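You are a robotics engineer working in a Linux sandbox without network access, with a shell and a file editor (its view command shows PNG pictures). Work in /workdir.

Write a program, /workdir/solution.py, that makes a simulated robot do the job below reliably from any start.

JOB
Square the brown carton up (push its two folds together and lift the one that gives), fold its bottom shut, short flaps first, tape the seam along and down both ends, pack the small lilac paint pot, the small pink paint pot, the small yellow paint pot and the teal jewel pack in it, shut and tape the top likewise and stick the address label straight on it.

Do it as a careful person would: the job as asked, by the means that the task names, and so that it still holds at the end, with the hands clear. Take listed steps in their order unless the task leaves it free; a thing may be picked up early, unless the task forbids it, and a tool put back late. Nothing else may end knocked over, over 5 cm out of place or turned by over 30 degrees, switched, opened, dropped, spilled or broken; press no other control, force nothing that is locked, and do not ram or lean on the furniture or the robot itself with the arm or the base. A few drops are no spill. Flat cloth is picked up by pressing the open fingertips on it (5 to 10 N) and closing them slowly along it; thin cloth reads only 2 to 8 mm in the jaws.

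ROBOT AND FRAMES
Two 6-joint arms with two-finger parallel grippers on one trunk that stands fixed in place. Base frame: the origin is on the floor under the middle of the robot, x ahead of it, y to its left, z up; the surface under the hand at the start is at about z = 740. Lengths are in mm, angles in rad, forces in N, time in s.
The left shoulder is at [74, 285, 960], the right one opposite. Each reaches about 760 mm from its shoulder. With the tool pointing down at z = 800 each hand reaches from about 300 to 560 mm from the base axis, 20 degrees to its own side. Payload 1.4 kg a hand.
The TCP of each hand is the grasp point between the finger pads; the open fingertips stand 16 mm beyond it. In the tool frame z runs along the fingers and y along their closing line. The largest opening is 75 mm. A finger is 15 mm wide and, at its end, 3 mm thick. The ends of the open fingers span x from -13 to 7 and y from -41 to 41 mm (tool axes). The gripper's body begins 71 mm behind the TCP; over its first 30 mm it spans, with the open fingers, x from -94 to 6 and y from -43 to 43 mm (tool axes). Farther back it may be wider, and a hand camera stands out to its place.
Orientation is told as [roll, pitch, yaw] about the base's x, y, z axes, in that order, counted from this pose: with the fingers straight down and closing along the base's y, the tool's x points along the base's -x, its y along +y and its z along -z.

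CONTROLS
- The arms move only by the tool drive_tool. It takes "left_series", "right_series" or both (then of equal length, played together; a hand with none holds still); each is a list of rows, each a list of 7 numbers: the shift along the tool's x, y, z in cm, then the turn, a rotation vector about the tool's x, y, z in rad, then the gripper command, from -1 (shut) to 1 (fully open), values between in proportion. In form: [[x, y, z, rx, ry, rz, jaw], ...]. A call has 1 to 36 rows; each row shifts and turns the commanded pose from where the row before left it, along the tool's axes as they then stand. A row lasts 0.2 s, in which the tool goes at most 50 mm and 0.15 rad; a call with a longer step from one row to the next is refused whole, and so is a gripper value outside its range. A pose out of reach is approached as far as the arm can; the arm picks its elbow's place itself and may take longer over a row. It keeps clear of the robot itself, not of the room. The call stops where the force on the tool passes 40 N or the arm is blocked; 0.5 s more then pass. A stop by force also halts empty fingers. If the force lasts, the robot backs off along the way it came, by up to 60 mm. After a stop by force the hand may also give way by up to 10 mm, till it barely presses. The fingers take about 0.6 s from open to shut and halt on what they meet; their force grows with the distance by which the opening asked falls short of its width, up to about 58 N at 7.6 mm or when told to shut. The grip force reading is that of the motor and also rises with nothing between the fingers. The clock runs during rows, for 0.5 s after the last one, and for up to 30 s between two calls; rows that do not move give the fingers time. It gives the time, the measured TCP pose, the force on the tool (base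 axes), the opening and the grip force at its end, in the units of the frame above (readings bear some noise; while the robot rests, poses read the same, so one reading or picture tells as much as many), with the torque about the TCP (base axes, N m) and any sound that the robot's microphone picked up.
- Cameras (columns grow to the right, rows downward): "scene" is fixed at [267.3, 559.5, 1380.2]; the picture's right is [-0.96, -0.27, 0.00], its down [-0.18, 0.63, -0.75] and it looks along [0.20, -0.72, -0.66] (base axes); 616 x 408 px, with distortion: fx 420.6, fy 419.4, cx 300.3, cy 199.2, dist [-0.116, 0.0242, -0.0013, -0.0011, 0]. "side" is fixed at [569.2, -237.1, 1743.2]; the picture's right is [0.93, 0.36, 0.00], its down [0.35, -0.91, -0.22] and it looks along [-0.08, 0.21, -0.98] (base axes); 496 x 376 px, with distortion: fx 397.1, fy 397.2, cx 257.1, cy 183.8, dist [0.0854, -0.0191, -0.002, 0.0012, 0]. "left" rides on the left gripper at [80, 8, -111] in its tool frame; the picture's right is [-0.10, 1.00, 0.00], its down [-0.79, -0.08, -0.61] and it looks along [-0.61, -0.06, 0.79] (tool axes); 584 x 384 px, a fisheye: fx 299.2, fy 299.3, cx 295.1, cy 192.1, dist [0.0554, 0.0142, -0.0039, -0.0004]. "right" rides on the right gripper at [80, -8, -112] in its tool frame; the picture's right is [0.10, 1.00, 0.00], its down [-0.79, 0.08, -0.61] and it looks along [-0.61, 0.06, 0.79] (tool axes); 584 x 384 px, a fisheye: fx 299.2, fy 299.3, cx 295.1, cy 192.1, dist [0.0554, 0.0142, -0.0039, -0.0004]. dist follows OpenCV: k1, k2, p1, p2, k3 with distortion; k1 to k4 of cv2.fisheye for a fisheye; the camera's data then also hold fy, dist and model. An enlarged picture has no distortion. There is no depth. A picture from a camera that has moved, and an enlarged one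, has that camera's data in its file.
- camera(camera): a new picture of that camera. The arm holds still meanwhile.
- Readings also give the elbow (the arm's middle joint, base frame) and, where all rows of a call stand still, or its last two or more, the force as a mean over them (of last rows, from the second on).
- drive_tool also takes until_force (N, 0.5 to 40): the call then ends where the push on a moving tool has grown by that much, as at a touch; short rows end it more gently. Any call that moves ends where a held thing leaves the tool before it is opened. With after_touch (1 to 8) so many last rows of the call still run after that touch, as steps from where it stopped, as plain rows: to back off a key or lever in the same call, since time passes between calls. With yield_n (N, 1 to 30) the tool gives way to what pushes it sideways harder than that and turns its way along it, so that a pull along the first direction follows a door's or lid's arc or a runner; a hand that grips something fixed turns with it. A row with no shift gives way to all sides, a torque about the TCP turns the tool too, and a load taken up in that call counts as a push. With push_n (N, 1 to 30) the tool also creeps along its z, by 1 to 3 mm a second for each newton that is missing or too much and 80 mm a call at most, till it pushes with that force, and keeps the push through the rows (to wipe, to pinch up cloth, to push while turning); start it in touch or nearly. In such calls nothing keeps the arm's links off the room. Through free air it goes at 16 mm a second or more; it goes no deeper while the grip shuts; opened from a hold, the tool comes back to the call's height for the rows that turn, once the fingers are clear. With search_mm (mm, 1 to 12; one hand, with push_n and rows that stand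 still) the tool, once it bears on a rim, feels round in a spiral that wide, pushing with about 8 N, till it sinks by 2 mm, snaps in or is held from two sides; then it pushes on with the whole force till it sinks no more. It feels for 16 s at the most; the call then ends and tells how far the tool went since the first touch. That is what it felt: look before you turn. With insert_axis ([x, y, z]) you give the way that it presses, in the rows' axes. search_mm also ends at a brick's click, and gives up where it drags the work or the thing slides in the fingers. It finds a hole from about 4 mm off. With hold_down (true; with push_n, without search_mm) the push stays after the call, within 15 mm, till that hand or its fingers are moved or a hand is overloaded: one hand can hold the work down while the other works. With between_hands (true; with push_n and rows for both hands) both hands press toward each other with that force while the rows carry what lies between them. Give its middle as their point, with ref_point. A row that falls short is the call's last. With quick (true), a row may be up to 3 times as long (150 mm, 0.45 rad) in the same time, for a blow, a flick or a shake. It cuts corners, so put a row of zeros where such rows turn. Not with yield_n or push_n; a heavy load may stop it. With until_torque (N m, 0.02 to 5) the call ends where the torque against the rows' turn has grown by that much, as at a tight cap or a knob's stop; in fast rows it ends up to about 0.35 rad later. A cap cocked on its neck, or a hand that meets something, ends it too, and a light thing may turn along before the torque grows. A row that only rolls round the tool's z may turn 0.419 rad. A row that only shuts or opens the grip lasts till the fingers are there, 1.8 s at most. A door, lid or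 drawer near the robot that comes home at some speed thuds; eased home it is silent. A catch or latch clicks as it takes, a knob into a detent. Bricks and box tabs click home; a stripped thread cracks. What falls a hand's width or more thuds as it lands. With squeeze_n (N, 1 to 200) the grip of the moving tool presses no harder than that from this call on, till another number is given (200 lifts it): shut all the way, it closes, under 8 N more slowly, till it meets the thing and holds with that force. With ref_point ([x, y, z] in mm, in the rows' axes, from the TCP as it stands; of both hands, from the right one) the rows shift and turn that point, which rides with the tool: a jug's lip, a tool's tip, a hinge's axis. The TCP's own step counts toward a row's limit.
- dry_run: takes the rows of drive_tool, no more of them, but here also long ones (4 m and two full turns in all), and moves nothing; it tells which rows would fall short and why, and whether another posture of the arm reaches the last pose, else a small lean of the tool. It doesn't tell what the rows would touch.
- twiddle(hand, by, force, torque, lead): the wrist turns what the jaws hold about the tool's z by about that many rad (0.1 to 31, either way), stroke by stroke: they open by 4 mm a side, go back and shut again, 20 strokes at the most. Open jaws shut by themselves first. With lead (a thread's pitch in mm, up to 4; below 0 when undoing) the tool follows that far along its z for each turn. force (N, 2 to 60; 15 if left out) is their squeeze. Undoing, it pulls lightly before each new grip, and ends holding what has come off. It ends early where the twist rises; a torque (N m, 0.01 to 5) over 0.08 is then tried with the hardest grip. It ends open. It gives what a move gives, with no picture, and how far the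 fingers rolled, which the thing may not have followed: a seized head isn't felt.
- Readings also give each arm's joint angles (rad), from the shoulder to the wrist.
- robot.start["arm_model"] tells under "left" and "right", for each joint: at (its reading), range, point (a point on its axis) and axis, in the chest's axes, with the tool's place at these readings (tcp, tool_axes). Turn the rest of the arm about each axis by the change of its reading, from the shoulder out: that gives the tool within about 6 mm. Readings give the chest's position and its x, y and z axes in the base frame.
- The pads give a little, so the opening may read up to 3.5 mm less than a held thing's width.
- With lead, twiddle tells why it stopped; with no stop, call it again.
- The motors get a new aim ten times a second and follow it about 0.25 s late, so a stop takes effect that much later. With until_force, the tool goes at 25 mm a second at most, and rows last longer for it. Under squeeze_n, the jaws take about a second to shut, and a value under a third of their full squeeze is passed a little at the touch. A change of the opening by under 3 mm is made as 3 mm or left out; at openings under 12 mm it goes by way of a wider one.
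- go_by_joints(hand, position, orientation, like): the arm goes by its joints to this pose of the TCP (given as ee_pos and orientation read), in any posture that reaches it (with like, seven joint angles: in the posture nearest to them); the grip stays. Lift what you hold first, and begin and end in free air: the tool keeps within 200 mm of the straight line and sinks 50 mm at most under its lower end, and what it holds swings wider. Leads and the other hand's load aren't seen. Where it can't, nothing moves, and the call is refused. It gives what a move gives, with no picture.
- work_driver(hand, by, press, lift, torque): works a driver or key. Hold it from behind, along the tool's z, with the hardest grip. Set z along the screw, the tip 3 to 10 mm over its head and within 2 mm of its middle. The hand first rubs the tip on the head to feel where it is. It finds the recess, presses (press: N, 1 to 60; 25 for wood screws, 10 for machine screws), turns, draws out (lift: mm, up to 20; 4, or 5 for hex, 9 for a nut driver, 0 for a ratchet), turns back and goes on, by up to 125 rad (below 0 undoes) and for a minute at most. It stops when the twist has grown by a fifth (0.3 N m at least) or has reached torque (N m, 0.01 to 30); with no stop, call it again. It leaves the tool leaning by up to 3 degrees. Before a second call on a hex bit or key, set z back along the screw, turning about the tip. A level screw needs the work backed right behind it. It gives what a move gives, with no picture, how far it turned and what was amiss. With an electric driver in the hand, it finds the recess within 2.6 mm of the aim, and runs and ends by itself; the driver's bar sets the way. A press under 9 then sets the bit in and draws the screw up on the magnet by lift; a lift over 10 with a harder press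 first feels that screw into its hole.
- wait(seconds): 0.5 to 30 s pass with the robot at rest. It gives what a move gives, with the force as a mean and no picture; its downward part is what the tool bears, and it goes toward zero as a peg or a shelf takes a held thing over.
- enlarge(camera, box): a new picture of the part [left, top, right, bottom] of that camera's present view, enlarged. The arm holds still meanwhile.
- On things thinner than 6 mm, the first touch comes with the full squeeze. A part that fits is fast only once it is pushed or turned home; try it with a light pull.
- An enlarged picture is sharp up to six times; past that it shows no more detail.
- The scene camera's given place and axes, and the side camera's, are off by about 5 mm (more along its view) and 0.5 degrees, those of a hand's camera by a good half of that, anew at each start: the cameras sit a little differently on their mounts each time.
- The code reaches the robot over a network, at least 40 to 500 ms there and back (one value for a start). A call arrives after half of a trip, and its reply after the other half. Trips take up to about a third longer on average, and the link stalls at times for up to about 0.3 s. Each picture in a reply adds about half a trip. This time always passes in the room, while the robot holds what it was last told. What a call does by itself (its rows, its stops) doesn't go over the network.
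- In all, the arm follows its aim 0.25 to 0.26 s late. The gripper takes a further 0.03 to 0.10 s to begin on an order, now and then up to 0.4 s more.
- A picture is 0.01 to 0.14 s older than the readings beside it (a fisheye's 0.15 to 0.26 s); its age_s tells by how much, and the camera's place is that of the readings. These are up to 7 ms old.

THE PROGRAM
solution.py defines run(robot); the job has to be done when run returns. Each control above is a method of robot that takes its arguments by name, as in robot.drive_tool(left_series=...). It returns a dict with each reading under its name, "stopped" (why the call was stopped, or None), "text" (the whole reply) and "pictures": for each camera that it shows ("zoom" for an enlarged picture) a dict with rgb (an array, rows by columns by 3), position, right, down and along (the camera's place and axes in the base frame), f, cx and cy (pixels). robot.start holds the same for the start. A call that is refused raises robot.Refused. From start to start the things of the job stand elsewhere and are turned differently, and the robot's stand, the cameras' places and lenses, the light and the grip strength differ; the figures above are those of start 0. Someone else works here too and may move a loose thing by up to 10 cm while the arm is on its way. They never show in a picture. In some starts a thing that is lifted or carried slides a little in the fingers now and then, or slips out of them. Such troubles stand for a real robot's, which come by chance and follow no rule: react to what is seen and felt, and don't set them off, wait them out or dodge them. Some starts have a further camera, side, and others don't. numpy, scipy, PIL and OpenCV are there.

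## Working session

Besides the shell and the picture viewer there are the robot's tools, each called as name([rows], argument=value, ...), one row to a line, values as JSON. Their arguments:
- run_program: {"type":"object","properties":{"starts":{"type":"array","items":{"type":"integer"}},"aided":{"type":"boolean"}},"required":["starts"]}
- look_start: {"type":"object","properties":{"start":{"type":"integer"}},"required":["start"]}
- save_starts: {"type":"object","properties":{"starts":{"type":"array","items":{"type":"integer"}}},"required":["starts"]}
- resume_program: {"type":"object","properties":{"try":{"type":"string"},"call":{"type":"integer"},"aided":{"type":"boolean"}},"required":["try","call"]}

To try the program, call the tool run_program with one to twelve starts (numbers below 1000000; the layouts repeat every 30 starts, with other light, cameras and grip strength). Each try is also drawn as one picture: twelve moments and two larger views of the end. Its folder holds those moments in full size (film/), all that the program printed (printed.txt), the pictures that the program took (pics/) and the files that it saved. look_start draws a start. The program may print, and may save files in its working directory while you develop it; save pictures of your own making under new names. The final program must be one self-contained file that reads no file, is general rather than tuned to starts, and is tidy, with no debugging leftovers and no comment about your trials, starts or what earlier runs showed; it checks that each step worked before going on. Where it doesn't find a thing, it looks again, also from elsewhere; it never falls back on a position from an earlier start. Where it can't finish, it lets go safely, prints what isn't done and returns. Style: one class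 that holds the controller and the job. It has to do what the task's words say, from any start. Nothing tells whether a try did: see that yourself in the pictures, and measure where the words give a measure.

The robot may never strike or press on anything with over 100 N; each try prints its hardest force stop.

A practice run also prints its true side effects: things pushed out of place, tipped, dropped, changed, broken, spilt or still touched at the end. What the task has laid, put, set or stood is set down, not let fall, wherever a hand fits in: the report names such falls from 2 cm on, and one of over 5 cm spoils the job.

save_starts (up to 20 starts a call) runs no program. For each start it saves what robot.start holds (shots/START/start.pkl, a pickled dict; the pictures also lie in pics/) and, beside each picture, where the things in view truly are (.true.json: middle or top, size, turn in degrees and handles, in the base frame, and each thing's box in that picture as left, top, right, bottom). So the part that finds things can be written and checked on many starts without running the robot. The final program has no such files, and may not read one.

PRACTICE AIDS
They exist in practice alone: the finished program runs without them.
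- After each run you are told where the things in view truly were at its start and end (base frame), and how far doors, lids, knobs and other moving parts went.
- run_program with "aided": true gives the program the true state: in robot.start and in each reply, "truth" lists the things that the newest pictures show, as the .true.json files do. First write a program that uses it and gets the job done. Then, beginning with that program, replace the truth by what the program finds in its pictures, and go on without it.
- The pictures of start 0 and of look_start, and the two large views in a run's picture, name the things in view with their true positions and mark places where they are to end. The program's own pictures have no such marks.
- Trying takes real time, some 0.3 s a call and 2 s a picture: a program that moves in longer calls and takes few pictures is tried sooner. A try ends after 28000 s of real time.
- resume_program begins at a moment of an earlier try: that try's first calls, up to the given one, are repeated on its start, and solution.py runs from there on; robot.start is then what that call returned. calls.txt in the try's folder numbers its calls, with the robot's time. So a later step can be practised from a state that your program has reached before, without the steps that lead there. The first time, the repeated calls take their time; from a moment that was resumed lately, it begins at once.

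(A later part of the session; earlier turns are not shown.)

View /workdir/v/a.png

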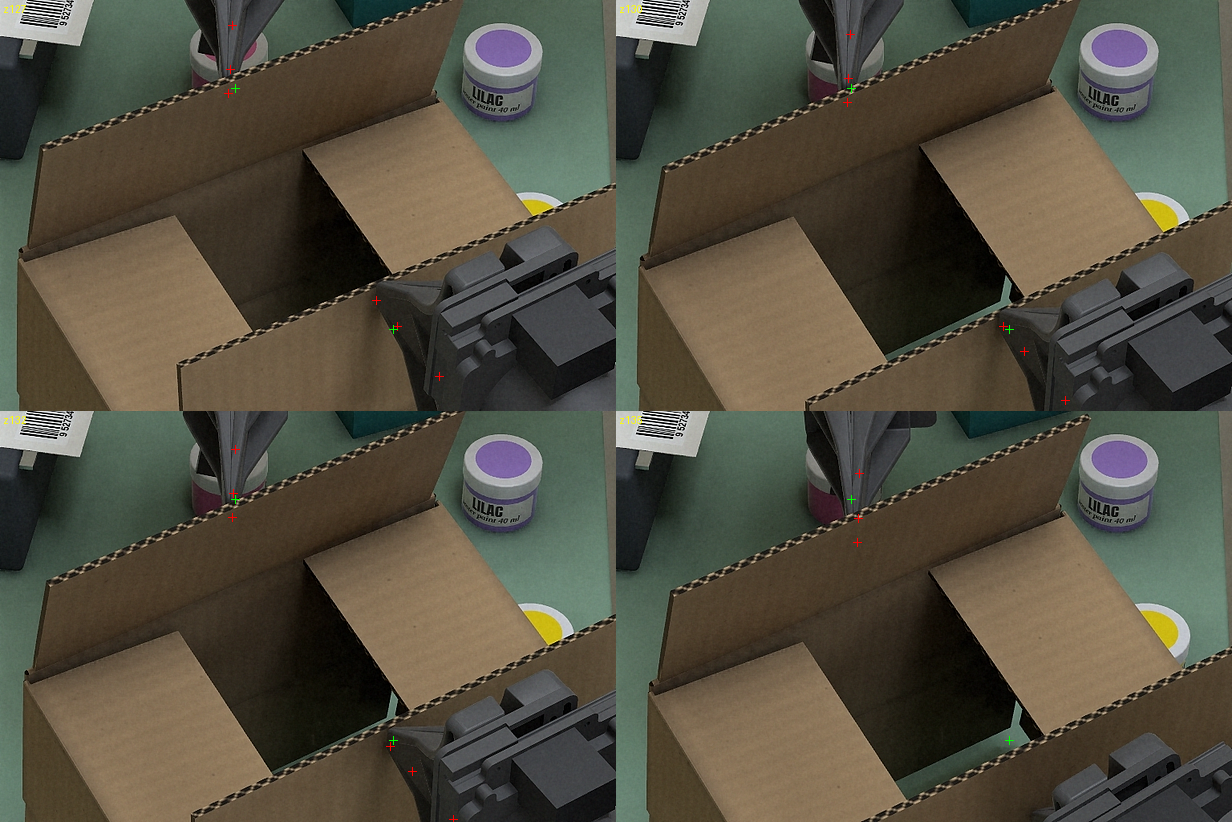

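```bash
cd /workdir; ls; ls src x dev; wc -l src/*
```

```text
__pycache__
build.sh
dev
log.txt
pics
runs
shots
solution.py
src
start0
v
x
dev:
S.py
__pycache__
box.py
cal0.py
cal1.py
cal2.py
cal3.py
cal4.py
cal5.py
cal6.py
counter
ctl.py
ed.py
gun.py
kin_fit.py
last.sh
lay.py
lib.py
mock.py
mont.py
plot.py
summ.py
t.py
t1.py
t2.py
t3.py
t4.py
tail.py
top.py

src:
a_math.py
b_const.py
c_motion.py
d_calib.py

x:
cal.py
long.py
long2.py
  200 src/a_math.py
   25 src/b_const.py
  168 src/c_motion.py
  164 src/d_calib.py
  557 total
```

```bash
cd /workdir; cat src/a_math.py src/b_const.py src/c_motion.py
```

```text
"""Erects, tapes, packs and labels a slotted carton with two soft six-joint arms.

Lengths are in mm, forces in N; angles are in rad unless they go through deg(), turn() or aim().
Poses are (position, rotation) pairs in the true base frame: the arms' joint offsets and flex are
measured with the hand cameras at the start and are taken out in the motion layer.
"""
import itertools
import math
from collections import namedtuple

import cv2
import numpy as np
from scipy import ndimage, optimize, sparse
from scipy.spatial.transform import Rotation

# ---------------------------------------------------------------- geometry

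deg = math.radians


def vec(*v):
    return np.array(v if len(v) > 1 else v[0], float)


def norm(v):
    return np.linalg.norm(v, axis=-1)


def unit(v):
    return vec(v) / norm(vec(v))[..., None]


def rot(v):
    return Rotation.from_rotvec(vec(v)).as_matrix()


def rot_vector(R):
    return Rotation.from_matrix(R).as_rotvec()


def turn(axis, degrees):
    """Rotation about the x, y or z axis."""
    c, s = math.cos(deg(degrees)), math.sin(deg(degrees))
    return vec({'x': [[1, 0, 0], [0, c, -s], [0, s, c]], 'y': [[c, 0, s], [0, 1, 0], [-s, 0, c]],
                'z': [[c, -s, 0], [s, c, 0], [0, 0, 1]]}[axis])


def heading(degrees):
    return vec(math.cos(deg(degrees)), math.sin(deg(degrees)), 0)


def bearing(v):
    return math.degrees(math.atan2(v[1], v[0]))


def wrap(degrees, period=360):
    return (degrees + period / 2) % period - period / 2


def skew(v):
    return np.cross(np.eye(3), v[..., None, :])


UP = vec(0, 0, 1)
FINGERS_DOWN = np.diag([-1., 1, -1])


def aim(azimuth, tilt, roll=0):
    """Tool axes with the fingers tilted from straight down toward the azimuth."""
    return turn('z', azimuth) @ turn('y', -tilt) @ FINGERS_DOWN @ turn('z', roll)


# ---------------------------------------------------------------- the arms

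HANDS = ('left', 'right')
SIDE = {'left': 1, 'right': -1}
BASE = {h: vec(60, 300 * SIDE[h], 960) for h in HANDS}
Q_MIN = vec(-2.583, -1.536, 0.035, -1.536, 0.035, -2.059)
Q_MAX = vec(3.019, 2.059, 3.054, 1.536, 3.107, 2.059)
GAIN = vec(80, 80, 80, 10, 10, 10)                      # servo stiffness, N m / rad
FRICTION = vec(.007, .016, .018, .015, .012, .009)      # rad by which a joint trails its aim
FLEX = np.radians([.03, .03, .03, .3, .3, .3])          # rad / N m that the readings miss
PLAY = deg(.22)                                         # backlash, taken up by the load
LINK_TO_TOOL = vec([[0, 0, 1], [0, 1, 0], [-1, 0, 0]])
Chain = namedtuple('Chain', 'p R origins axes')
Way = namedtuple('Way', 'p R jaw force', defaults=(None, None, None, None))


def chain(hand, q):
    """Forward kinematics: the tool pose, and a point and the axis of each joint."""
    s, d = -SIDE[hand], np.degrees(q)
    base = BASE[hand]
    R1 = turn('z', s * d[0])
    shoulder = base + R1 @ vec(20, 0, 0)
    elbow = shoulder + R1 @ turn('y', d[1]) @ vec(0, 0, 264)
    wrist = elbow + R1 @ turn('y', d[1] + d[2] - 90) @ vec(245, 0, 60)
    R4 = R1 @ turn('y', d[1] + d[2] + d[3] - 90)
    swivel = wrist + R4 @ vec(74, 0, 0)
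    R6 = R4 @ turn('z', s * (90 - d[4])) @ turn('x', s * d[5])
    return Chain(swivel + R6 @ vec(166.3, 0, -44), R6 @ LINK_TO_TOOL,
                 vec(base, shoulder, elbow, wrist, swivel, swivel),
                 vec(s * UP, R1[:, 1], R1[:, 1], R1[:, 1], -s * R4[:, 2], s * R6[:, 0]))


def inverse(hand, p, R):
    """Inverse kinematics: the joints and their margin to the limits (negative if out of reach)."""
    s = -SIDE[hand]
    w = p + R @ vec(-44, 0, -166.3) - BASE[hand]
    yaw = math.atan2(w[1], w[0])
    M = turn('z', -math.degrees(yaw)) @ R @ LINK_TO_TOOL.T
    pitch = math.atan2(-M[2, 0], M[0, 0])
    pitch += 2 * math.pi * (pitch < -math.pi / 2)
    x, z = math.hypot(w[0], w[1]) - 20 - 74 * math.cos(pitch), w[2] + 74 * math.sin(pitch)
    span, upper, fore = math.hypot(x, z), 264, math.hypot(245, 60)
    lean = math.atan2(x, z) - math.acos(min(1, (upper ** 2 + span ** 2 - fore ** 2) / (2 * upper * span)))
    droop = math.atan2(upper * math.cos(lean) - z, x - upper * math.sin(lean)) + math.atan2(60, 245)
    q = vec(s * yaw, lean, droop - lean + math.pi / 2, pitch - droop,
            math.pi / 2 - s * math.asin(max(-1, min(1, M[1, 0]))), s * math.atan2(-M[1, 2], M[1, 1]))
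    return q, min((q - Q_MIN).min(), (Q_MAX - q).min(), (upper + fore - span) / 100)


def joint_torque(c, point, force, joints=6):
    """Torques (N m) with which the first joints exert a force at a point."""
    return (c.axes * np.cross(point - c.origins, force)).sum(1) / 1000 * (np.arange(6) < joints)


def own_weight(c):
    o = c.origins
    masses = (((o[1] + o[2]) / 2, 14.4, 2), ((o[2] + o[3]) / 2, 9.6, 3), (o[4], 8.5, 4),
              (c.p + c.R @ vec(-27, 0, -98), 8.3, 6))
    return sum(joint_torque(c, point, weight * UP, joints) for point, weight, joints in masses)


# ---------------------------------------------------------------- pictures

TABLE = 740.0


View = namedtuple('View', 'name rgb at R f centre dist fisheye')


def make_view(name, pic):
    return View(name, pic['rgb'], vec(pic['position']), np.c_[pic['right'], pic['down'], pic['along']],
                vec(pic['f'], pic.get('fy', pic['f'])), vec(pic['cx'], pic['cy']),
                vec(pic.get('dist', np.zeros(5))), pic.get('model') == 'fisheye')


def distort(d, xy):
    x, y = xy[..., 0], xy[..., 1]
    r2 = np.minimum(x * x + y * y, 2)
    k = 1 + r2 * (d[0] + r2 * (d[1] + r2 * d[4]))
    return np.stack([x * k + 2 * d[2] * x * y + d[3] * (r2 + 2 * x * x),
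                     y * k + d[2] * (r2 + 2 * y * y) + 2 * d[3] * x * y], -1)


def bulge(d, angle):
    a2 = np.minimum(angle * angle, 2.5)
    return 1 + a2 * (d[0] + a2 * (d[1] + a2 * (d[2] + a2 * d[3])))


def project(view, points):
    """Pixels of points (any leading shape)."""
    v = (vec(points) - view.at) @ view.R
    if view.fisheye:
        r = norm(v[..., :2]) + 1e-9
        angle = np.arctan2(r, v[..., 2])
        xy = v[..., :2] * (angle * bulge(view.dist, angle) / r)[..., None]
    else:
        xy = distort(view.dist, np.clip(v[..., :2] / np.maximum(v[..., 2:], 1), -3, 3))
    return view.centre + view.f * xy


def sight(view, pixels):
    """Unit rays of pixels in the camera's axes."""
    xy = (vec(pixels) - view.centre) / view.f
    if view.fisheye:
        angle = r = norm(xy) + 1e-9
        for _ in range(10):
            angle = r / bulge(view.dist, angle)
        return np.concatenate([xy * (np.sin(angle) / r)[..., None], np.cos(angle)[..., None]], -1)
    plain = xy
    for _ in range(15):
        plain = plain + xy - distort(view.dist, plain)
    return unit(np.concatenate([plain, np.ones_like(plain[..., :1])], -1))


def grid(origin, across, down, width, height):
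    """Points of a raster on a plane, as rows by columns by 3."""
    u, v = np.meshgrid(np.arange(int(width)), np.arange(int(height)))
    return origin + u[..., None] * across + v[..., None] * down


def lookup(image, pixels, mode=cv2.INTER_LINEAR):
    return cv2.remap(image, pixels.astype(np.float32), None, mode)


def disc(radius):
    return cv2.getStructuringElement(cv2.MORPH_ELLIPSE, (2 * radius + 1,) * 2)


# ---------------------------------------------------------------- hands and things

OPEN = 75.0
FINGERTIPS = vec([7, -38.5, 15.3], [7, 38.5, 15.3])     # as a hand camera sees the open ones
TIP_CORNERS = vec([(x, y, 16) for x in (-4, 7) for y in (-2.5, 2.5)])
PARK = {h: Way(vec(215, 385 * SIDE[h], 1020), aim(0, 12)) for h in HANDS}
SURVEY = {
    'left': [[.43, .52, 1.35, .71, 2.29, -.28], [.65, -.37, 2.29, .6, 2.1, -1.39],
             [.18, .41, 2.66, -1.34, 1.64, -1.84], [-.17, -.12, 1.73, 1.08, 1.18, .99],
             [.74, -.3, 2.6, .19, 2.13, 1.3], [-.15, .57, 2.24, -.96, .66, 1.5],
             [-.41, -.43, 2.53, .67, .66, -.94], [-.28, .81, 1.29, .96, .31, -.84]],
    'right': [[-.17, .23, 2.06, .7, .53, .36], [.07, .01, 2.75, -.88, .53, 1.69],
              [.59, -.4, 2.08, .74, 1.48, 1.54], [0, 1, .95, 1.09, .37, .18],
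              [-.43, -.14, 2.86, -.68, .49, -1.89], [.83, -.01, 2.78, -.66, 2.13, -1.55],
              [-.12, -.2, 1.81, 1.11, 1.12, -1.8], [.4, .47, 1.1, .95, 1.68, -.52]]}
# Spread of the errors: shift and turn of a fixed camera or an arm's base; for an arm also its
# joint offsets and the shift and turn of its camera.
HAND_SPREAD = vec([6] * 3 + [.008, .008, .002] + [.015] * 3 + [.04] * 3 + [3] * 3 + [.005] * 3)
FIXED_SPREAD = vec([7] * 3 + [.009] * 3)


class Trouble(Exception):
    """A step cannot be done."""


class Packer:
    """The controller and the job."""

    def __init__(self, robot):
        self.robot = robot
        self.reply = robot.start
        self.fixed = [name for name in robot.start['pictures'] if name not in HANDS]
        self.error = {name: np.zeros(18 if name in HANDS else 6) for name in (*HANDS, *self.fixed)}
        self.mount, self.clear, self.command, self.goal, self.bias = {}, {}, {}, {}, {}
        self.load = dict.fromkeys(HANDS)
        for hand in HANDS:
            p, R = self.reading(hand)
            view = make_view(hand, robot.start['pictures'][hand])
            self.mount[hand] = (view.at - p) @ R, R.T @ view.R
            self.goal[hand] = Way(jaw=OPEN)
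            self.adopt(hand)

    # ------------------------------------------------------------ motion

    def call(self, control, **arguments):
        reply = getattr(self.robot, control)(**arguments)
        if 'left_ee_pos' in reply:
            self.reply = reply
        return reply

    def reading(self, hand):
        angles = Rotation.from_euler('xyz', self.reply[hand + '_orientation'])
        return vec(self.reply[hand + '_ee_pos']), angles.as_matrix() @ FINGERS_DOWN

    def width(self, hand):
        return self.reply[hand + '_width']

    def joints(self, hand):
        """The joints as read, and the torques that they bear."""
        q = inverse(hand, *self.reading(hand))[0]
        beyond = inverse(hand, *self.command[hand])[0] - q
        return q, own_weight(chain(hand, q)) + GAIN * (beyond - np.clip(beyond, -FRICTION, FRICTION) * .7)

    @staticmethod
    def deviation(error, torque):
        """True joint angles less those read."""
        return error[6:12] - FLEX * torque - PLAY * np.tanh(torque / GAIN / .01)

    def true_pose(self, hand, joints, error):
        p, R = chain(hand, joints[0] + self.deviation(error, joints[1]))[:2]
        return BASE[hand] + error[:3] + rot(error[3:6]) @ (p - BASE[hand]), rot(error[3:6]) @ R

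    def pose(self, hand):
        return self.true_pose(hand, self.joints(hand), self.error[hand])

    def solve(self, hand, pose):
        """The true joint angles for a pose, and their margin."""
        shift, tilt = self.error[hand][:3], rot(self.error[hand][3:6])
        return inverse(hand, BASE[hand] + (pose[0] - BASE[hand] - shift) @ tilt, tilt.T @ pose[1])

    def adopt(self, hand):
        """Take the place where a hand stands as its goal."""
        self.command[hand] = self.reading(hand)
        self.bias[hand] = np.zeros(6)
        self.goal[hand] = Way(*self.pose(hand), self.goal[hand].jaw, np.zeros(3))

    def order(self, hand, q, bias, force):
        """The pose to command so that the arm truly stands at q while it exerts the force."""
        c = chain(hand, q)
        torque = joint_torque(c, c.p + c.R[:, 2] * 10, force)
        if self.load[hand]:
            weight, centre = self.load[hand]
            torque = torque + joint_torque(c, c.p + c.R @ centre, weight * UP)
        q = q + bias + torque / GAIN - self.deviation(self.error[hand], own_weight(c) + torque)
        return chain(hand, np.clip(q, Q_MIN + .004, Q_MAX - .004))[:2]

    @staticmethod
    def between(hand, a, b, count, by_joints=False):
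        """So many even steps from pose a to pose b."""
        shares = np.arange(1, count + 1) / count
        if by_joints:
            qa, qb = inverse(hand, *a[:2])[0], inverse(hand, *b[:2])[0]
            return [chain(hand, qa + (qb - qa) * s)[:2] for s in shares[:-1]] + [tuple(b[:2])]
        w = rot_vector(a[1].T @ b[1])
        return [(a[0] + (b[0] - a[0]) * s, a[1] @ rot(w * s)) for s in shares]

    @staticmethod
    def stride(a, b, step, swing):
        return max(norm(b[0] - a[0]) / step, norm(rot_vector(a[1].T @ b[1])) / swing)

    def move(self, left=None, right=None, step=25, swing=.1, by_joints=False, hold=0, **options):
        """Lead the hands together through their waypoints; returns why they stopped, if they did."""
        routes = {h: w if isinstance(w, list) else [w] for h, w in zip(HANDS, (left, right)) if w is not None}
        paths = {h: [self.goal[h]] for h in routes}
        for i in range(max(map(len, routes.values()))):
            ends = {h: Way(*(old if new is None else new
                             for new, old in zip(Way(*route[min(i, len(route) - 1)]), paths[h][-1])))
                    for h, route in routes.items()}
            count = max(1, *(math.ceil(norm(ends[h].force - paths[h][-1].force) / 3) for h in routes))
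            while True:
                legs = {h: self.between(h, paths[h][-1], ends[h], count, by_joints) for h in routes}
                excess = max(self.stride(a, b, step, swing)
                             for h in routes for a, b in zip([paths[h][-1]] + legs[h], legs[h]))
                if excess <= 1.001:
                    break
                count = max(count + 1, int(count * excess))
            for h in routes:
                forces = np.linspace(paths[h][-1].force, ends[h].force, count + 1)[1:]
                paths[h] += [Way(*pose, ends[h].jaw, force) for pose, force in zip(legs[h], forces)]
        plans = {}
        for h, path in paths.items():
            path += [path[-1]] * hold
            solved = [self.solve(h, way) for way in path]
            if min(margin for _, margin in solved[1:]) < min(solved[0][1], 0) - .06:
                raise Trouble(f'a pose is out of the {h} arm\'s reach')
            bias, plans[h] = self.bias[h], []
            for (before, _), (q, _), way in zip(solved, solved[1:], path[1:]):
                bias = np.clip(bias + 4 * (q - before), np.minimum(bias, -FRICTION), np.maximum(bias, FRICTION))
                plans[h].append((self.order(h, q, bias, way.force), way, bias))
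        return self.play(plans, **options)

    def play(self, plans, **options):
        """Send planned commands as rows, in as many calls as they take."""
        rows, states = {h: [] for h in plans}, {h: [] for h in plans}
        now = dict(self.command)
        for steps in zip(*plans.values()):
            count = 1 + int(max(self.stride(now[h], step[0], 49, .147) for h, step in zip(plans, steps)))
            for h, (command, way, bias) in zip(plans, steps):
                for pose in self.between(h, now[h], command, count):
                    p, R = now[h]
                    rows[h].append(np.r_[(pose[0] - p) @ R / 10, rot_vector(R.T @ pose[1]),
                                         np.clip(2 * way.jaw / OPEN - 1, -1, 1)].tolist())
                    states[h].append((pose, way, bias))
                    now[h] = pose
        for first in range(0, len(rows[h]), 36):
            reply = self.call('drive_tool', **{h + '_series': rows[h][first:first + 36] for h in plans}, **options)
            for h in plans:
                self.command[h], self.goal[h], self.bias[h] = states[h][first:first + 36][-1]
            if reply['stopped'] or 'commanded pose is now' in reply['text']:
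                for h in plans:
                    self.adopt(h)
                return reply['stopped'] or 'ended early'
        return None

    def settle(self, *hands, tolerance=1.5, tries=2):
        """Work off what friction leaves between free hands and their goals."""
        for _ in range(tries):
            plans = {}
            for h in hands:
                way, pose = self.goal[h], self.pose(h)
                if self.stride(pose, way, tolerance, .012) > 1:
                    q, bias = self.solve(h, way)[0], self.bias[h]
                    lack = q - self.solve(h, pose)[0]
                    bias = bias + np.clip(3 * lack, np.minimum(-FRICTION - bias, lack), np.maximum(FRICTION - bias, lack))
                    bias = np.clip(bias, -4 * FRICTION, 4 * FRICTION)
                    plans[h] = [(self.order(h, q, bias, way.force), way, bias)] * 2
            if not plans:
                return
            self.play(plans)

    def swing_to(self, left=None, right=None, hold=0):
        return self.move(left, right, step=45, swing=.14, by_joints=True, hold=hold)

    def grip(self, hand, jaw, **options):
        return self.move(**{hand: Way(jaw=jaw)}, hold=4, **options)

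    def begin(self):
        """Make the commanded poses known, then clear the table's view."""
        for h in HANDS:
            self.call('go_by_joints', hand=h, position=self.reply[h + '_ee_pos'],
                      orientation=self.reply[h + '_orientation'])
        self.swing_to(**PARK)
```

```bash
cd /workdir; cat src/d_calib.py; cat dev/tail.py; cat x/long.py; cat build.sh
```

```text
    # ------------------------------------------------------------ calibration

    def snap(self, name):
        """A picture with its camera's place as told, and the joints at that moment."""
        view = make_view(name, self.call('camera', camera=name)['pictures'][name])
        return view, self.joints(name) if name in HANDS else None

    def place(self, shot, error=None):
        """A shot's view with the camera where it truly is."""
        view, joints = shot
        error = self.error[view.name] if error is None else error
        if joints is None:
            return view._replace(at=view.at + error[:3], R=rot(error[3:6]) @ view.R)
        p, R = self.true_pose(view.name, joints, error)
        offset, axes = self.mount[view.name]
        return view._replace(at=p + R @ (offset + error[12:15]), R=R @ rot(error[15:]) @ axes)

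    def look(self, name):
        return self.place(self.snap(name))

    def survey(self):
        """Pictures of the table from the fixed cameras and from many postures of both arms."""
        shots = [self.snap(name) for name in self.fixed]
        for postures in zip(*SURVEY.values()):
            self.swing_to(*(Way(*chain(h, vec(q))[:2], OPEN) for h, q in zip(HANDS, postures)), hold=5)
            shots += [self.snap(h) for h in HANDS]
        return shots

    def find_fingers(self, hand, shots):
        """Note which pixels the open fingers leave clear; returns the rays to their tips."""
        views = [view for view, _ in shots if view.name == hand]
        grey = np.sort([cv2.cvtColor(view.rgb, cv2.COLOR_RGB2GRAY) for view in views], 0)[-2].astype(np.float32)
        own = views[0]._replace(at=self.mount[hand][0], R=self.mount[hand][1])
        rays = []
        for tip in FINGERTIPS:
            points = grid(tip + vec(0, -12, 16), vec(0, .25, 0), vec(0, 0, -.25), 97, 140)
            patch = lookup(grey, project(own, points), cv2.INTER_CUBIC)
            dark, light = np.percentile(patch[-20:], 10), np.median(patch[:60])
            blobs = ndimage.label(patch < (dark + light) / 2)[0]
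            finger = blobs == np.bincount(blobs[-1], blobs[-1] > 0).argmax()
            top = np.argmax(finger.sum(1) >= 4)
            column = np.nonzero(finger[top:top + 8])[1].mean()
            rays.append(sight(own, project(own, points[top, round(column)])))
        blobs = ndimage.label(grey < np.median(grey) * .6)[0]
        fingers = np.isin(blobs, [blobs[tuple(project(own, tip - 25 * UP)[::-1].astype(int))] for tip in FINGERTIPS])
        shadow = np.maximum.accumulate(fingers & (blobs > 0), 0)
        self.clear[hand] = cv2.erode((~shadow).astype(np.uint8), disc(4))
        return vec(rays)

    def features(self, view, plane):
        """Landmarks of a view as they lie on a plane: their points and descriptors."""
        origin, across, down, *_ = plane
        pixels = project(view, grid(*plane))
        grey = lookup(cv2.cvtColor(view.rgb, cv2.COLOR_RGB2GRAY), pixels, cv2.INTER_CUBIC)
        clear = self.clear.get(view.name, np.ones(view.rgb.shape[:2], np.uint8))
        sift = cv2.SIFT_create(contrastThreshold=.015)
        found = sift.detect(grey, cv2.erode(lookup(clear, pixels, cv2.INTER_NEAREST), disc(3)))
        found = list({k.pt: cv2.KeyPoint(*k.pt, k.size, 0, k.response, k.octave) for k in found if k.size < 14}.values())
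        if len(found) < 8:
            return np.zeros((0, 3)), None
        found, descriptors = sift.compute(grey, found)
        uv = vec([k.pt for k in found]) - .25
        return origin + uv[:, :1] * across + uv[:, 1:] * down, descriptors

    def tracks(self, views, plane):
        """Landmarks seen in several views: view index, landmark index and point of each sighting."""
        found = [self.features(view, plane) for view in views]
        first = np.cumsum([0] + [len(points) for points, _ in found])
        flat, links = unit(vec(plane[1:3])).T, [np.zeros((0, 2), int)]
        for (i, (a, da)), (j, (b, db)) in itertools.combinations(enumerate(found), 2):
            if da is None or db is None:
                continue
            pairs = np.array([(m.queryIdx, m.trainIdx) for m, other in cv2.BFMatcher().knnMatch(da, db, k=2)
                              if m.distance < .72 * other.distance and norm(a[m.queryIdx] - b[m.trainIdx]) < 200])
            if len(pairs) >= 8:
                fits = cv2.findHomography(a[pairs[:, 0]] @ flat, b[pairs[:, 1]] @ flat, cv2.RANSAC, 2.5)[1]
                if fits is not None and fits.sum() >= 8:
                    links.append(pairs[fits.ravel() > 0] + first[[i, j]])
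        links = np.vstack(links)
        graph = sparse.coo_matrix((np.ones(len(links)), links.T), (first[-1],) * 2)
        mark = sparse.csgraph.connected_components(graph, directed=False)[1]
        seen_by = np.repeat(np.arange(len(views)), np.diff(first))
        _, pair, repeats = np.unique(mark * len(views) + seen_by, return_inverse=True, return_counts=True)
        good = repeats[pair] == 1
        good &= np.bincount(mark, good)[mark] >= 3
        return seen_by[good], mark[good], np.vstack([points for points, _ in found])[good]

    def adjust(self, shots, tips, planes):
        """Bundle adjustment of the cameras' and joints' errors; returns the landmarks."""
        views = [self.place(shot) for shot in shots]
        parts = [self.tracks(views, plane) for plane in planes]
        seen_by, points = (np.concatenate([part[k] for part in parts]) for k in (0, 2))
        mark = np.unique(np.concatenate([part[1] * len(parts) + k for k, part in enumerate(parts)]), return_inverse=True)[1]
        if len(mark) < 200:
            raise Trouble('the cameras see too little to calibrate the arms')
        rays = np.einsum('nij,ni->nj', vec([v.R for v in views])[seen_by], unit(points - vec([v.at for v in views])[seen_by]))
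        gather = sparse.csr_matrix((np.ones(len(mark)), (mark, np.arange(len(mark)))))
        marks = gather @ points / np.bincount(mark)[:, None]
        spread = np.concatenate([HAND_SPREAD if name in HANDS else FIXED_SPREAD for name in self.error])
        ends = np.cumsum([len(e) for e in self.error.values()])
        span = {name: slice(end - len(e), end) for (name, e), end in zip(self.error.items(), ends)}
        x = np.concatenate(list(self.error.values()))

        def tip_misses(x):
            return np.ravel([unit(FINGERTIPS - self.mount[h][0] - x[span[h]][12:15])
                             - tips[h] @ (rot(x[span[h]][15:]) @ self.mount[h][1]).T for h in HANDS]) / .002

        for round_ in range(14):
            views, slopes = [], np.zeros((len(shots), 6, len(x)))
            for shot, slope in zip(shots, slopes):
                part = span[shot[0].name]
                views.append(self.place(shot, x[part]))
                for k, nudge in enumerate(np.diag(spread[part]) * 1e-3, part.start):
                    other = self.place(shot, x[part] + nudge)
                    slope[:, k] = np.r_[other.at - views[-1].at, rot_vector(other.R @ views[-1].R.T)] * 1e3
            offsets = marks[mark] - vec([v.at for v in views])[seen_by]
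            toward, seen = unit(offsets), np.einsum('nij,nj->ni', vec([v.R for v in views])[seen_by], rays)
            miss = toward - seen
            weight = 150 / np.sqrt(1 + (norm(miss) / max(.002, .1 * .5 ** round_)) ** 2)[:, None, None]
            by_mark = (np.eye(3) - toward[:, :, None] * toward[:, None]) / norm(offsets)[:, None, None] * weight
            by_error = np.concatenate([-by_mark, skew(seen) * weight], 2) @ slopes[seen_by]
            rows = np.concatenate([by_error, miss[:, :, None] * weight], 2)
            own = (gather @ (by_mark.transpose(0, 2, 1) @ by_mark).reshape(len(mark), -1)).reshape(-1, 3, 3)
            mixed = (gather @ (by_mark.transpose(0, 2, 1) @ rows).reshape(len(mark), -1)).reshape(len(marks), 3, -1)
            solved = np.linalg.solve(own + 1e-5 * np.eye(3), mixed)
            at_tips = np.c_[vec([tip_misses(x + d) - tip_misses(x) for d in np.diag(spread) * 1e-3]).T * 1e3, tip_misses(x)]
            rows = np.vstack([rows.reshape(-1, len(x) + 1), at_tips, np.c_[np.eye(len(x)), x / spread]])
            system = rows.T @ rows - np.einsum('nia,nib->ab', mixed, solved)
            change = -np.linalg.solve(system[:-1, :-1], system[:-1, -1])
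            x = x + change * spread
            marks = marks - solved @ np.r_[change, 1]
        self.error = {name: x[part] for name, part in span.items()}
        return marks[gather @ (norm(miss) < .004) >= 3]

    def calibrate(self, shots):
        """Find the errors of the joints and cameras, and the face of the instruction card."""
        tips = {h: self.find_fingers(h, shots) for h in HANDS}
        top = vec(880, 620, TABLE + 8), vec(0, -1.4, 0), vec(-1.4, 0, 0), 800, 480
        middle, facing, size = vec(770, 190, 870), turn('z', 18) @ vec(-.81, 0, .59), vec(1150, 620)
        for _ in range(2):
            across = unit(np.cross(UP, facing)) * 1.3
            down = np.cross(across, facing)
            card = middle - (across * size[0] + down * size[1]) / 2.6, across, down, *size / 1.3
            marks = self.adjust(shots, tips, [top, card])
            high = marks[(marks[:, 2] > TABLE + 40) & (marks[:, 2] < TABLE + 280)]
            if len(high) < 30:
                break
            trios = high[np.random.default_rng(0).integers(len(high), size=(300, 3))]
            normals = unit(np.cross(trios[:, 1] - trios[:, 0], trios[:, 2] - trios[:, 0]) + 1e-6)
            near = abs(normals @ high.T - (normals * trios[:, 0]).sum(1)[:, None]) < 4
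            face = high[near[near.sum(1).argmax()]]
            middle, size = np.percentile(face, (2, 98), 0).mean(0), vec(520, 420)
            facing = np.linalg.svd(face - face.mean(0), full_matrices=False)[2][2]
            facing = facing * np.sign(facing[2])
        self.card = middle, bearing(-facing)
        for h in HANDS:
            self.goal[h] = Way(*self.pose(h), *self.goal[h][2:])

    def shift_world(self, shift, tilt, centre):
        """Move all cameras and both arms together by a small shift and a small turn about the centre."""
        for name, error in self.error.items():
            own = BASE[name] if name in HANDS else vec(self.robot.start['pictures'][name]['position'])
            error[:6] += np.r_[shift + np.cross(tilt, own - centre), tilt]



# ================================================================ DEV ONLY
import pickle, re, sys, os, time, traceback
np.set_printoptions(precision=1, suppress=True, linewidth=170)
LOG = open('log.txt', 'a')
def log(*a): print(*a, file=LOG, flush=True)
class Dev(Packer):
    n = 0; T = {}; verbose = False
    def call(s, control, **k):
        r = super().call(control, **k); s.n += 1
        s.T = dict(s.T, **{t['name']: t for t in r.get('truth', [])}); s.fresh = {t['name']: t for t in r.get('truth', [])}
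        if 'left_ee_pos' in r:
            notes = [l for l in r['text'].split('\n') if l.strip() and not re.match(r'(t:|left_|right_|chest|left joints|right joints|pictures|hardest|stops so)', l)]
            if notes or r['stopped']: log(f'#{s.n} note:', repr(r['stopped']), *notes)
        return r
    def move(s, left=None, right=None, **k):
        st = super().move(left, right, **k)
        if s.verbose: s.report(*[h for h, w in zip(HANDS, (left, right)) if w is not None])
        return st
    def report(s, *hands):
        for h in hands:
            p, R = s.pose(h); log(f'#{s.n}', h[0], 'at', p, 'err', p - s.goal[h].p, 'rot', np.degrees(rot_vector(R @ s.goal[h].R.T)), 'F', vec(s.reply.get(h + '_mean force', s.reply[h + '_ft_force'])), 'w', s.width(h))
    def save(s, name=''):
        d = {k: v for k, v in s.__dict__.items() if k not in ('robot', 'reply')}
        pickle.dump(pack(d), open(f'st_{s.n}.pkl', 'wb')); log('== saved', name, 'at call', s.n, 't', s.reply['t']); print('saved', name, s.n)
    def restore(s, run, n): s.__dict__.update(unpack(pickle.load(open(f'/workdir/runs/{run}/st_{n}.pkl', 'rb'))))
    def bl(s, *a):
        T = getattr(s, 'fresh', {}); o = ''
        for n, t in sorted(T.items(), key=lambda x: x[0].split()[::-1]):
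            if 'now' in t and abs(t['now']) > 1.5 and not (n.endswith('wall') and abs(t['now'] - 90) < 3): o += ' ' + ''.join(w[0] for w in n.split()[2:]).rstrip('f') + '=%d' % t['now']
        t = T.get('brown carton inside'); c = T.get('brown carton')
        log(f'#{s.n}', *a, 'T:', o, t and (t['top'], t['yaw']), c and c.get('tilt'))
def pack(x):
    if isinstance(x, tuple) and hasattr(x, '_fields'): return ('__nt__', type(x).__name__, [pack(v) for v in x])
    if isinstance(x, dict): return {k: pack(v) for k, v in x.items()}
    if isinstance(x, (list, tuple)): return type(x)(pack(v) for v in x)
    return x
def unpack(x):
    if isinstance(x, tuple) and len(x) == 3 and isinstance(x[0], str) and x[0] == '__nt__': return globals()[x[1]](*[unpack(v) for v in x[2]])
    if isinstance(x, dict): return {k: unpack(v) for k, v in x.items()}
    if isinstance(x, (list, tuple)): return type(x)(unpack(v) for v in x)
    return x
def keep(name, x): pickle.dump(pack(x), open(name + '.pkl', 'wb'))
def fetch(f): return unpack(pickle.load(open(f, 'rb')))
def resume(robot, run=None, n=0):
    s = Dev.__new__(Dev); s.robot = robot; s.reply = robot.start
    if run: s.restore(run, n); return s
    shots, s.mount, s.T, s.fixed = fetch('/workdir/runs/040_start24/shots.pkl'); s.error, s.clear = fetch('/workdir/v/err24.pkl')
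    s.command, s.bias, s.load, s.n = {}, {}, dict.fromkeys(HANDS), n; s.goal = {h: Way(jaw=robot.start[h + '_width']) for h in HANDS}
    for h in HANDS:
        s.call('go_by_joints', hand=h, position=s.reply[h + '_ee_pos'], orientation=s.reply[h + '_orientation'])
    for h in HANDS: s.adopt(h)
    return s
def zoom(s, name, P, w=80):
    v = s.__dict__.setdefault('fx', {}).get(name) if name in s.fixed else None
    if v is None: v = s.fx[name] = s.look(name)
    hh, ww = v.rgb.shape[:2]; u, t = project(v, P); u = np.clip(u, w, ww - w); t = np.clip(t, w * hh / ww, hh - w * hh / ww)
    return s.call('enlarge', camera=name, box=[int(u - w), int(t - w * hh / ww), int(u + w), int(t + w * hh / ww)])['pictures']['zoom']
def boxT(s):
    t = s.T.get('brown carton inside'); return vec(t['top']), t['yaw']
def marg(h, ways): return min(inverse(h, w[0], w[1])[1] for w in ways)
def edge(c,psi,h,a,along,az,N=7.5,lift=0,z=917,reach=13):
    e=heading(psi-90*SIDE[h]); u=e*np.sin(deg(a))+UP*np.cos(deg(a)); n=e*np.cos(deg(a))-UP*np.sin(deg(a))
    P=vec(c[0],c[1],z)-e*77+u*76-n*1.7*min(a/30,1)+heading(psi)*along
    R=aim(az,np.interp(a,[0,50,90],[92,88,82])); 
    return Way(P+lift*UP-R@vec(7,0,16-reach),R,0,np.zeros(3) if lift else n*N*min(1,(a+3)/8)-u*np.interp(a,[0,20,70],[11,9,0]))
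def run(robot):
    s=resume(robot,n=117); s.look('side'); s.bl(); c,psi=vec(411,21,0),39
    AZ={'left':-55,'right':92}; AL={'left':15,'right':-15}
    W=lambda a,**k:{h:edge(c,psi,h,a,AL[h],AZ[h],**k) for h in HANDS}
    log([marg(h,[W(a)[h] for a in range(0,91,10)]) for h in HANDS])
    s.swing_to(**{h:w._replace(p=w.p+heading(psi+90*SIDE[h])*35,R=aim(AZ[h],75)) for h,w in W(0,lift=10).items()})
    s.swing_to(**W(0,lift=25)); s.move(**W(0,lift=6),hold=1); s.settle(*HANDS); s.report(*HANDS); s.save('over edges')
    s.move(**{h:w._replace(force=-11*UP) for h,w in W(0).items()},hold=1); s.report(*HANDS); zoom(s,'scene',vec(411,21,950),110)
    for a in (8,16,26,38,50,62,76,90):
        s.move(**W(a),step=8); s.report(*HANDS); s.bl(a)
        if a in(26,62,90): zoom(s,'scene',vec(411,21,950),110); s.bl(a)
    s.save('long shut')
#!/bin/bash
# build.sh [experiment.py] : solution.py = src/* (+ dev tail + experiment); dev/S.py = importable copy
cd /workdir
cat src/[a-y]_*.py dev/tail.py > dev/S.py
if [ -n "$1" ]; then cat dev/S.py "$1" > solution.py; else cat src/[a-z]_*.py > solution.py; fi
python3 -m py_compile solution.py
```

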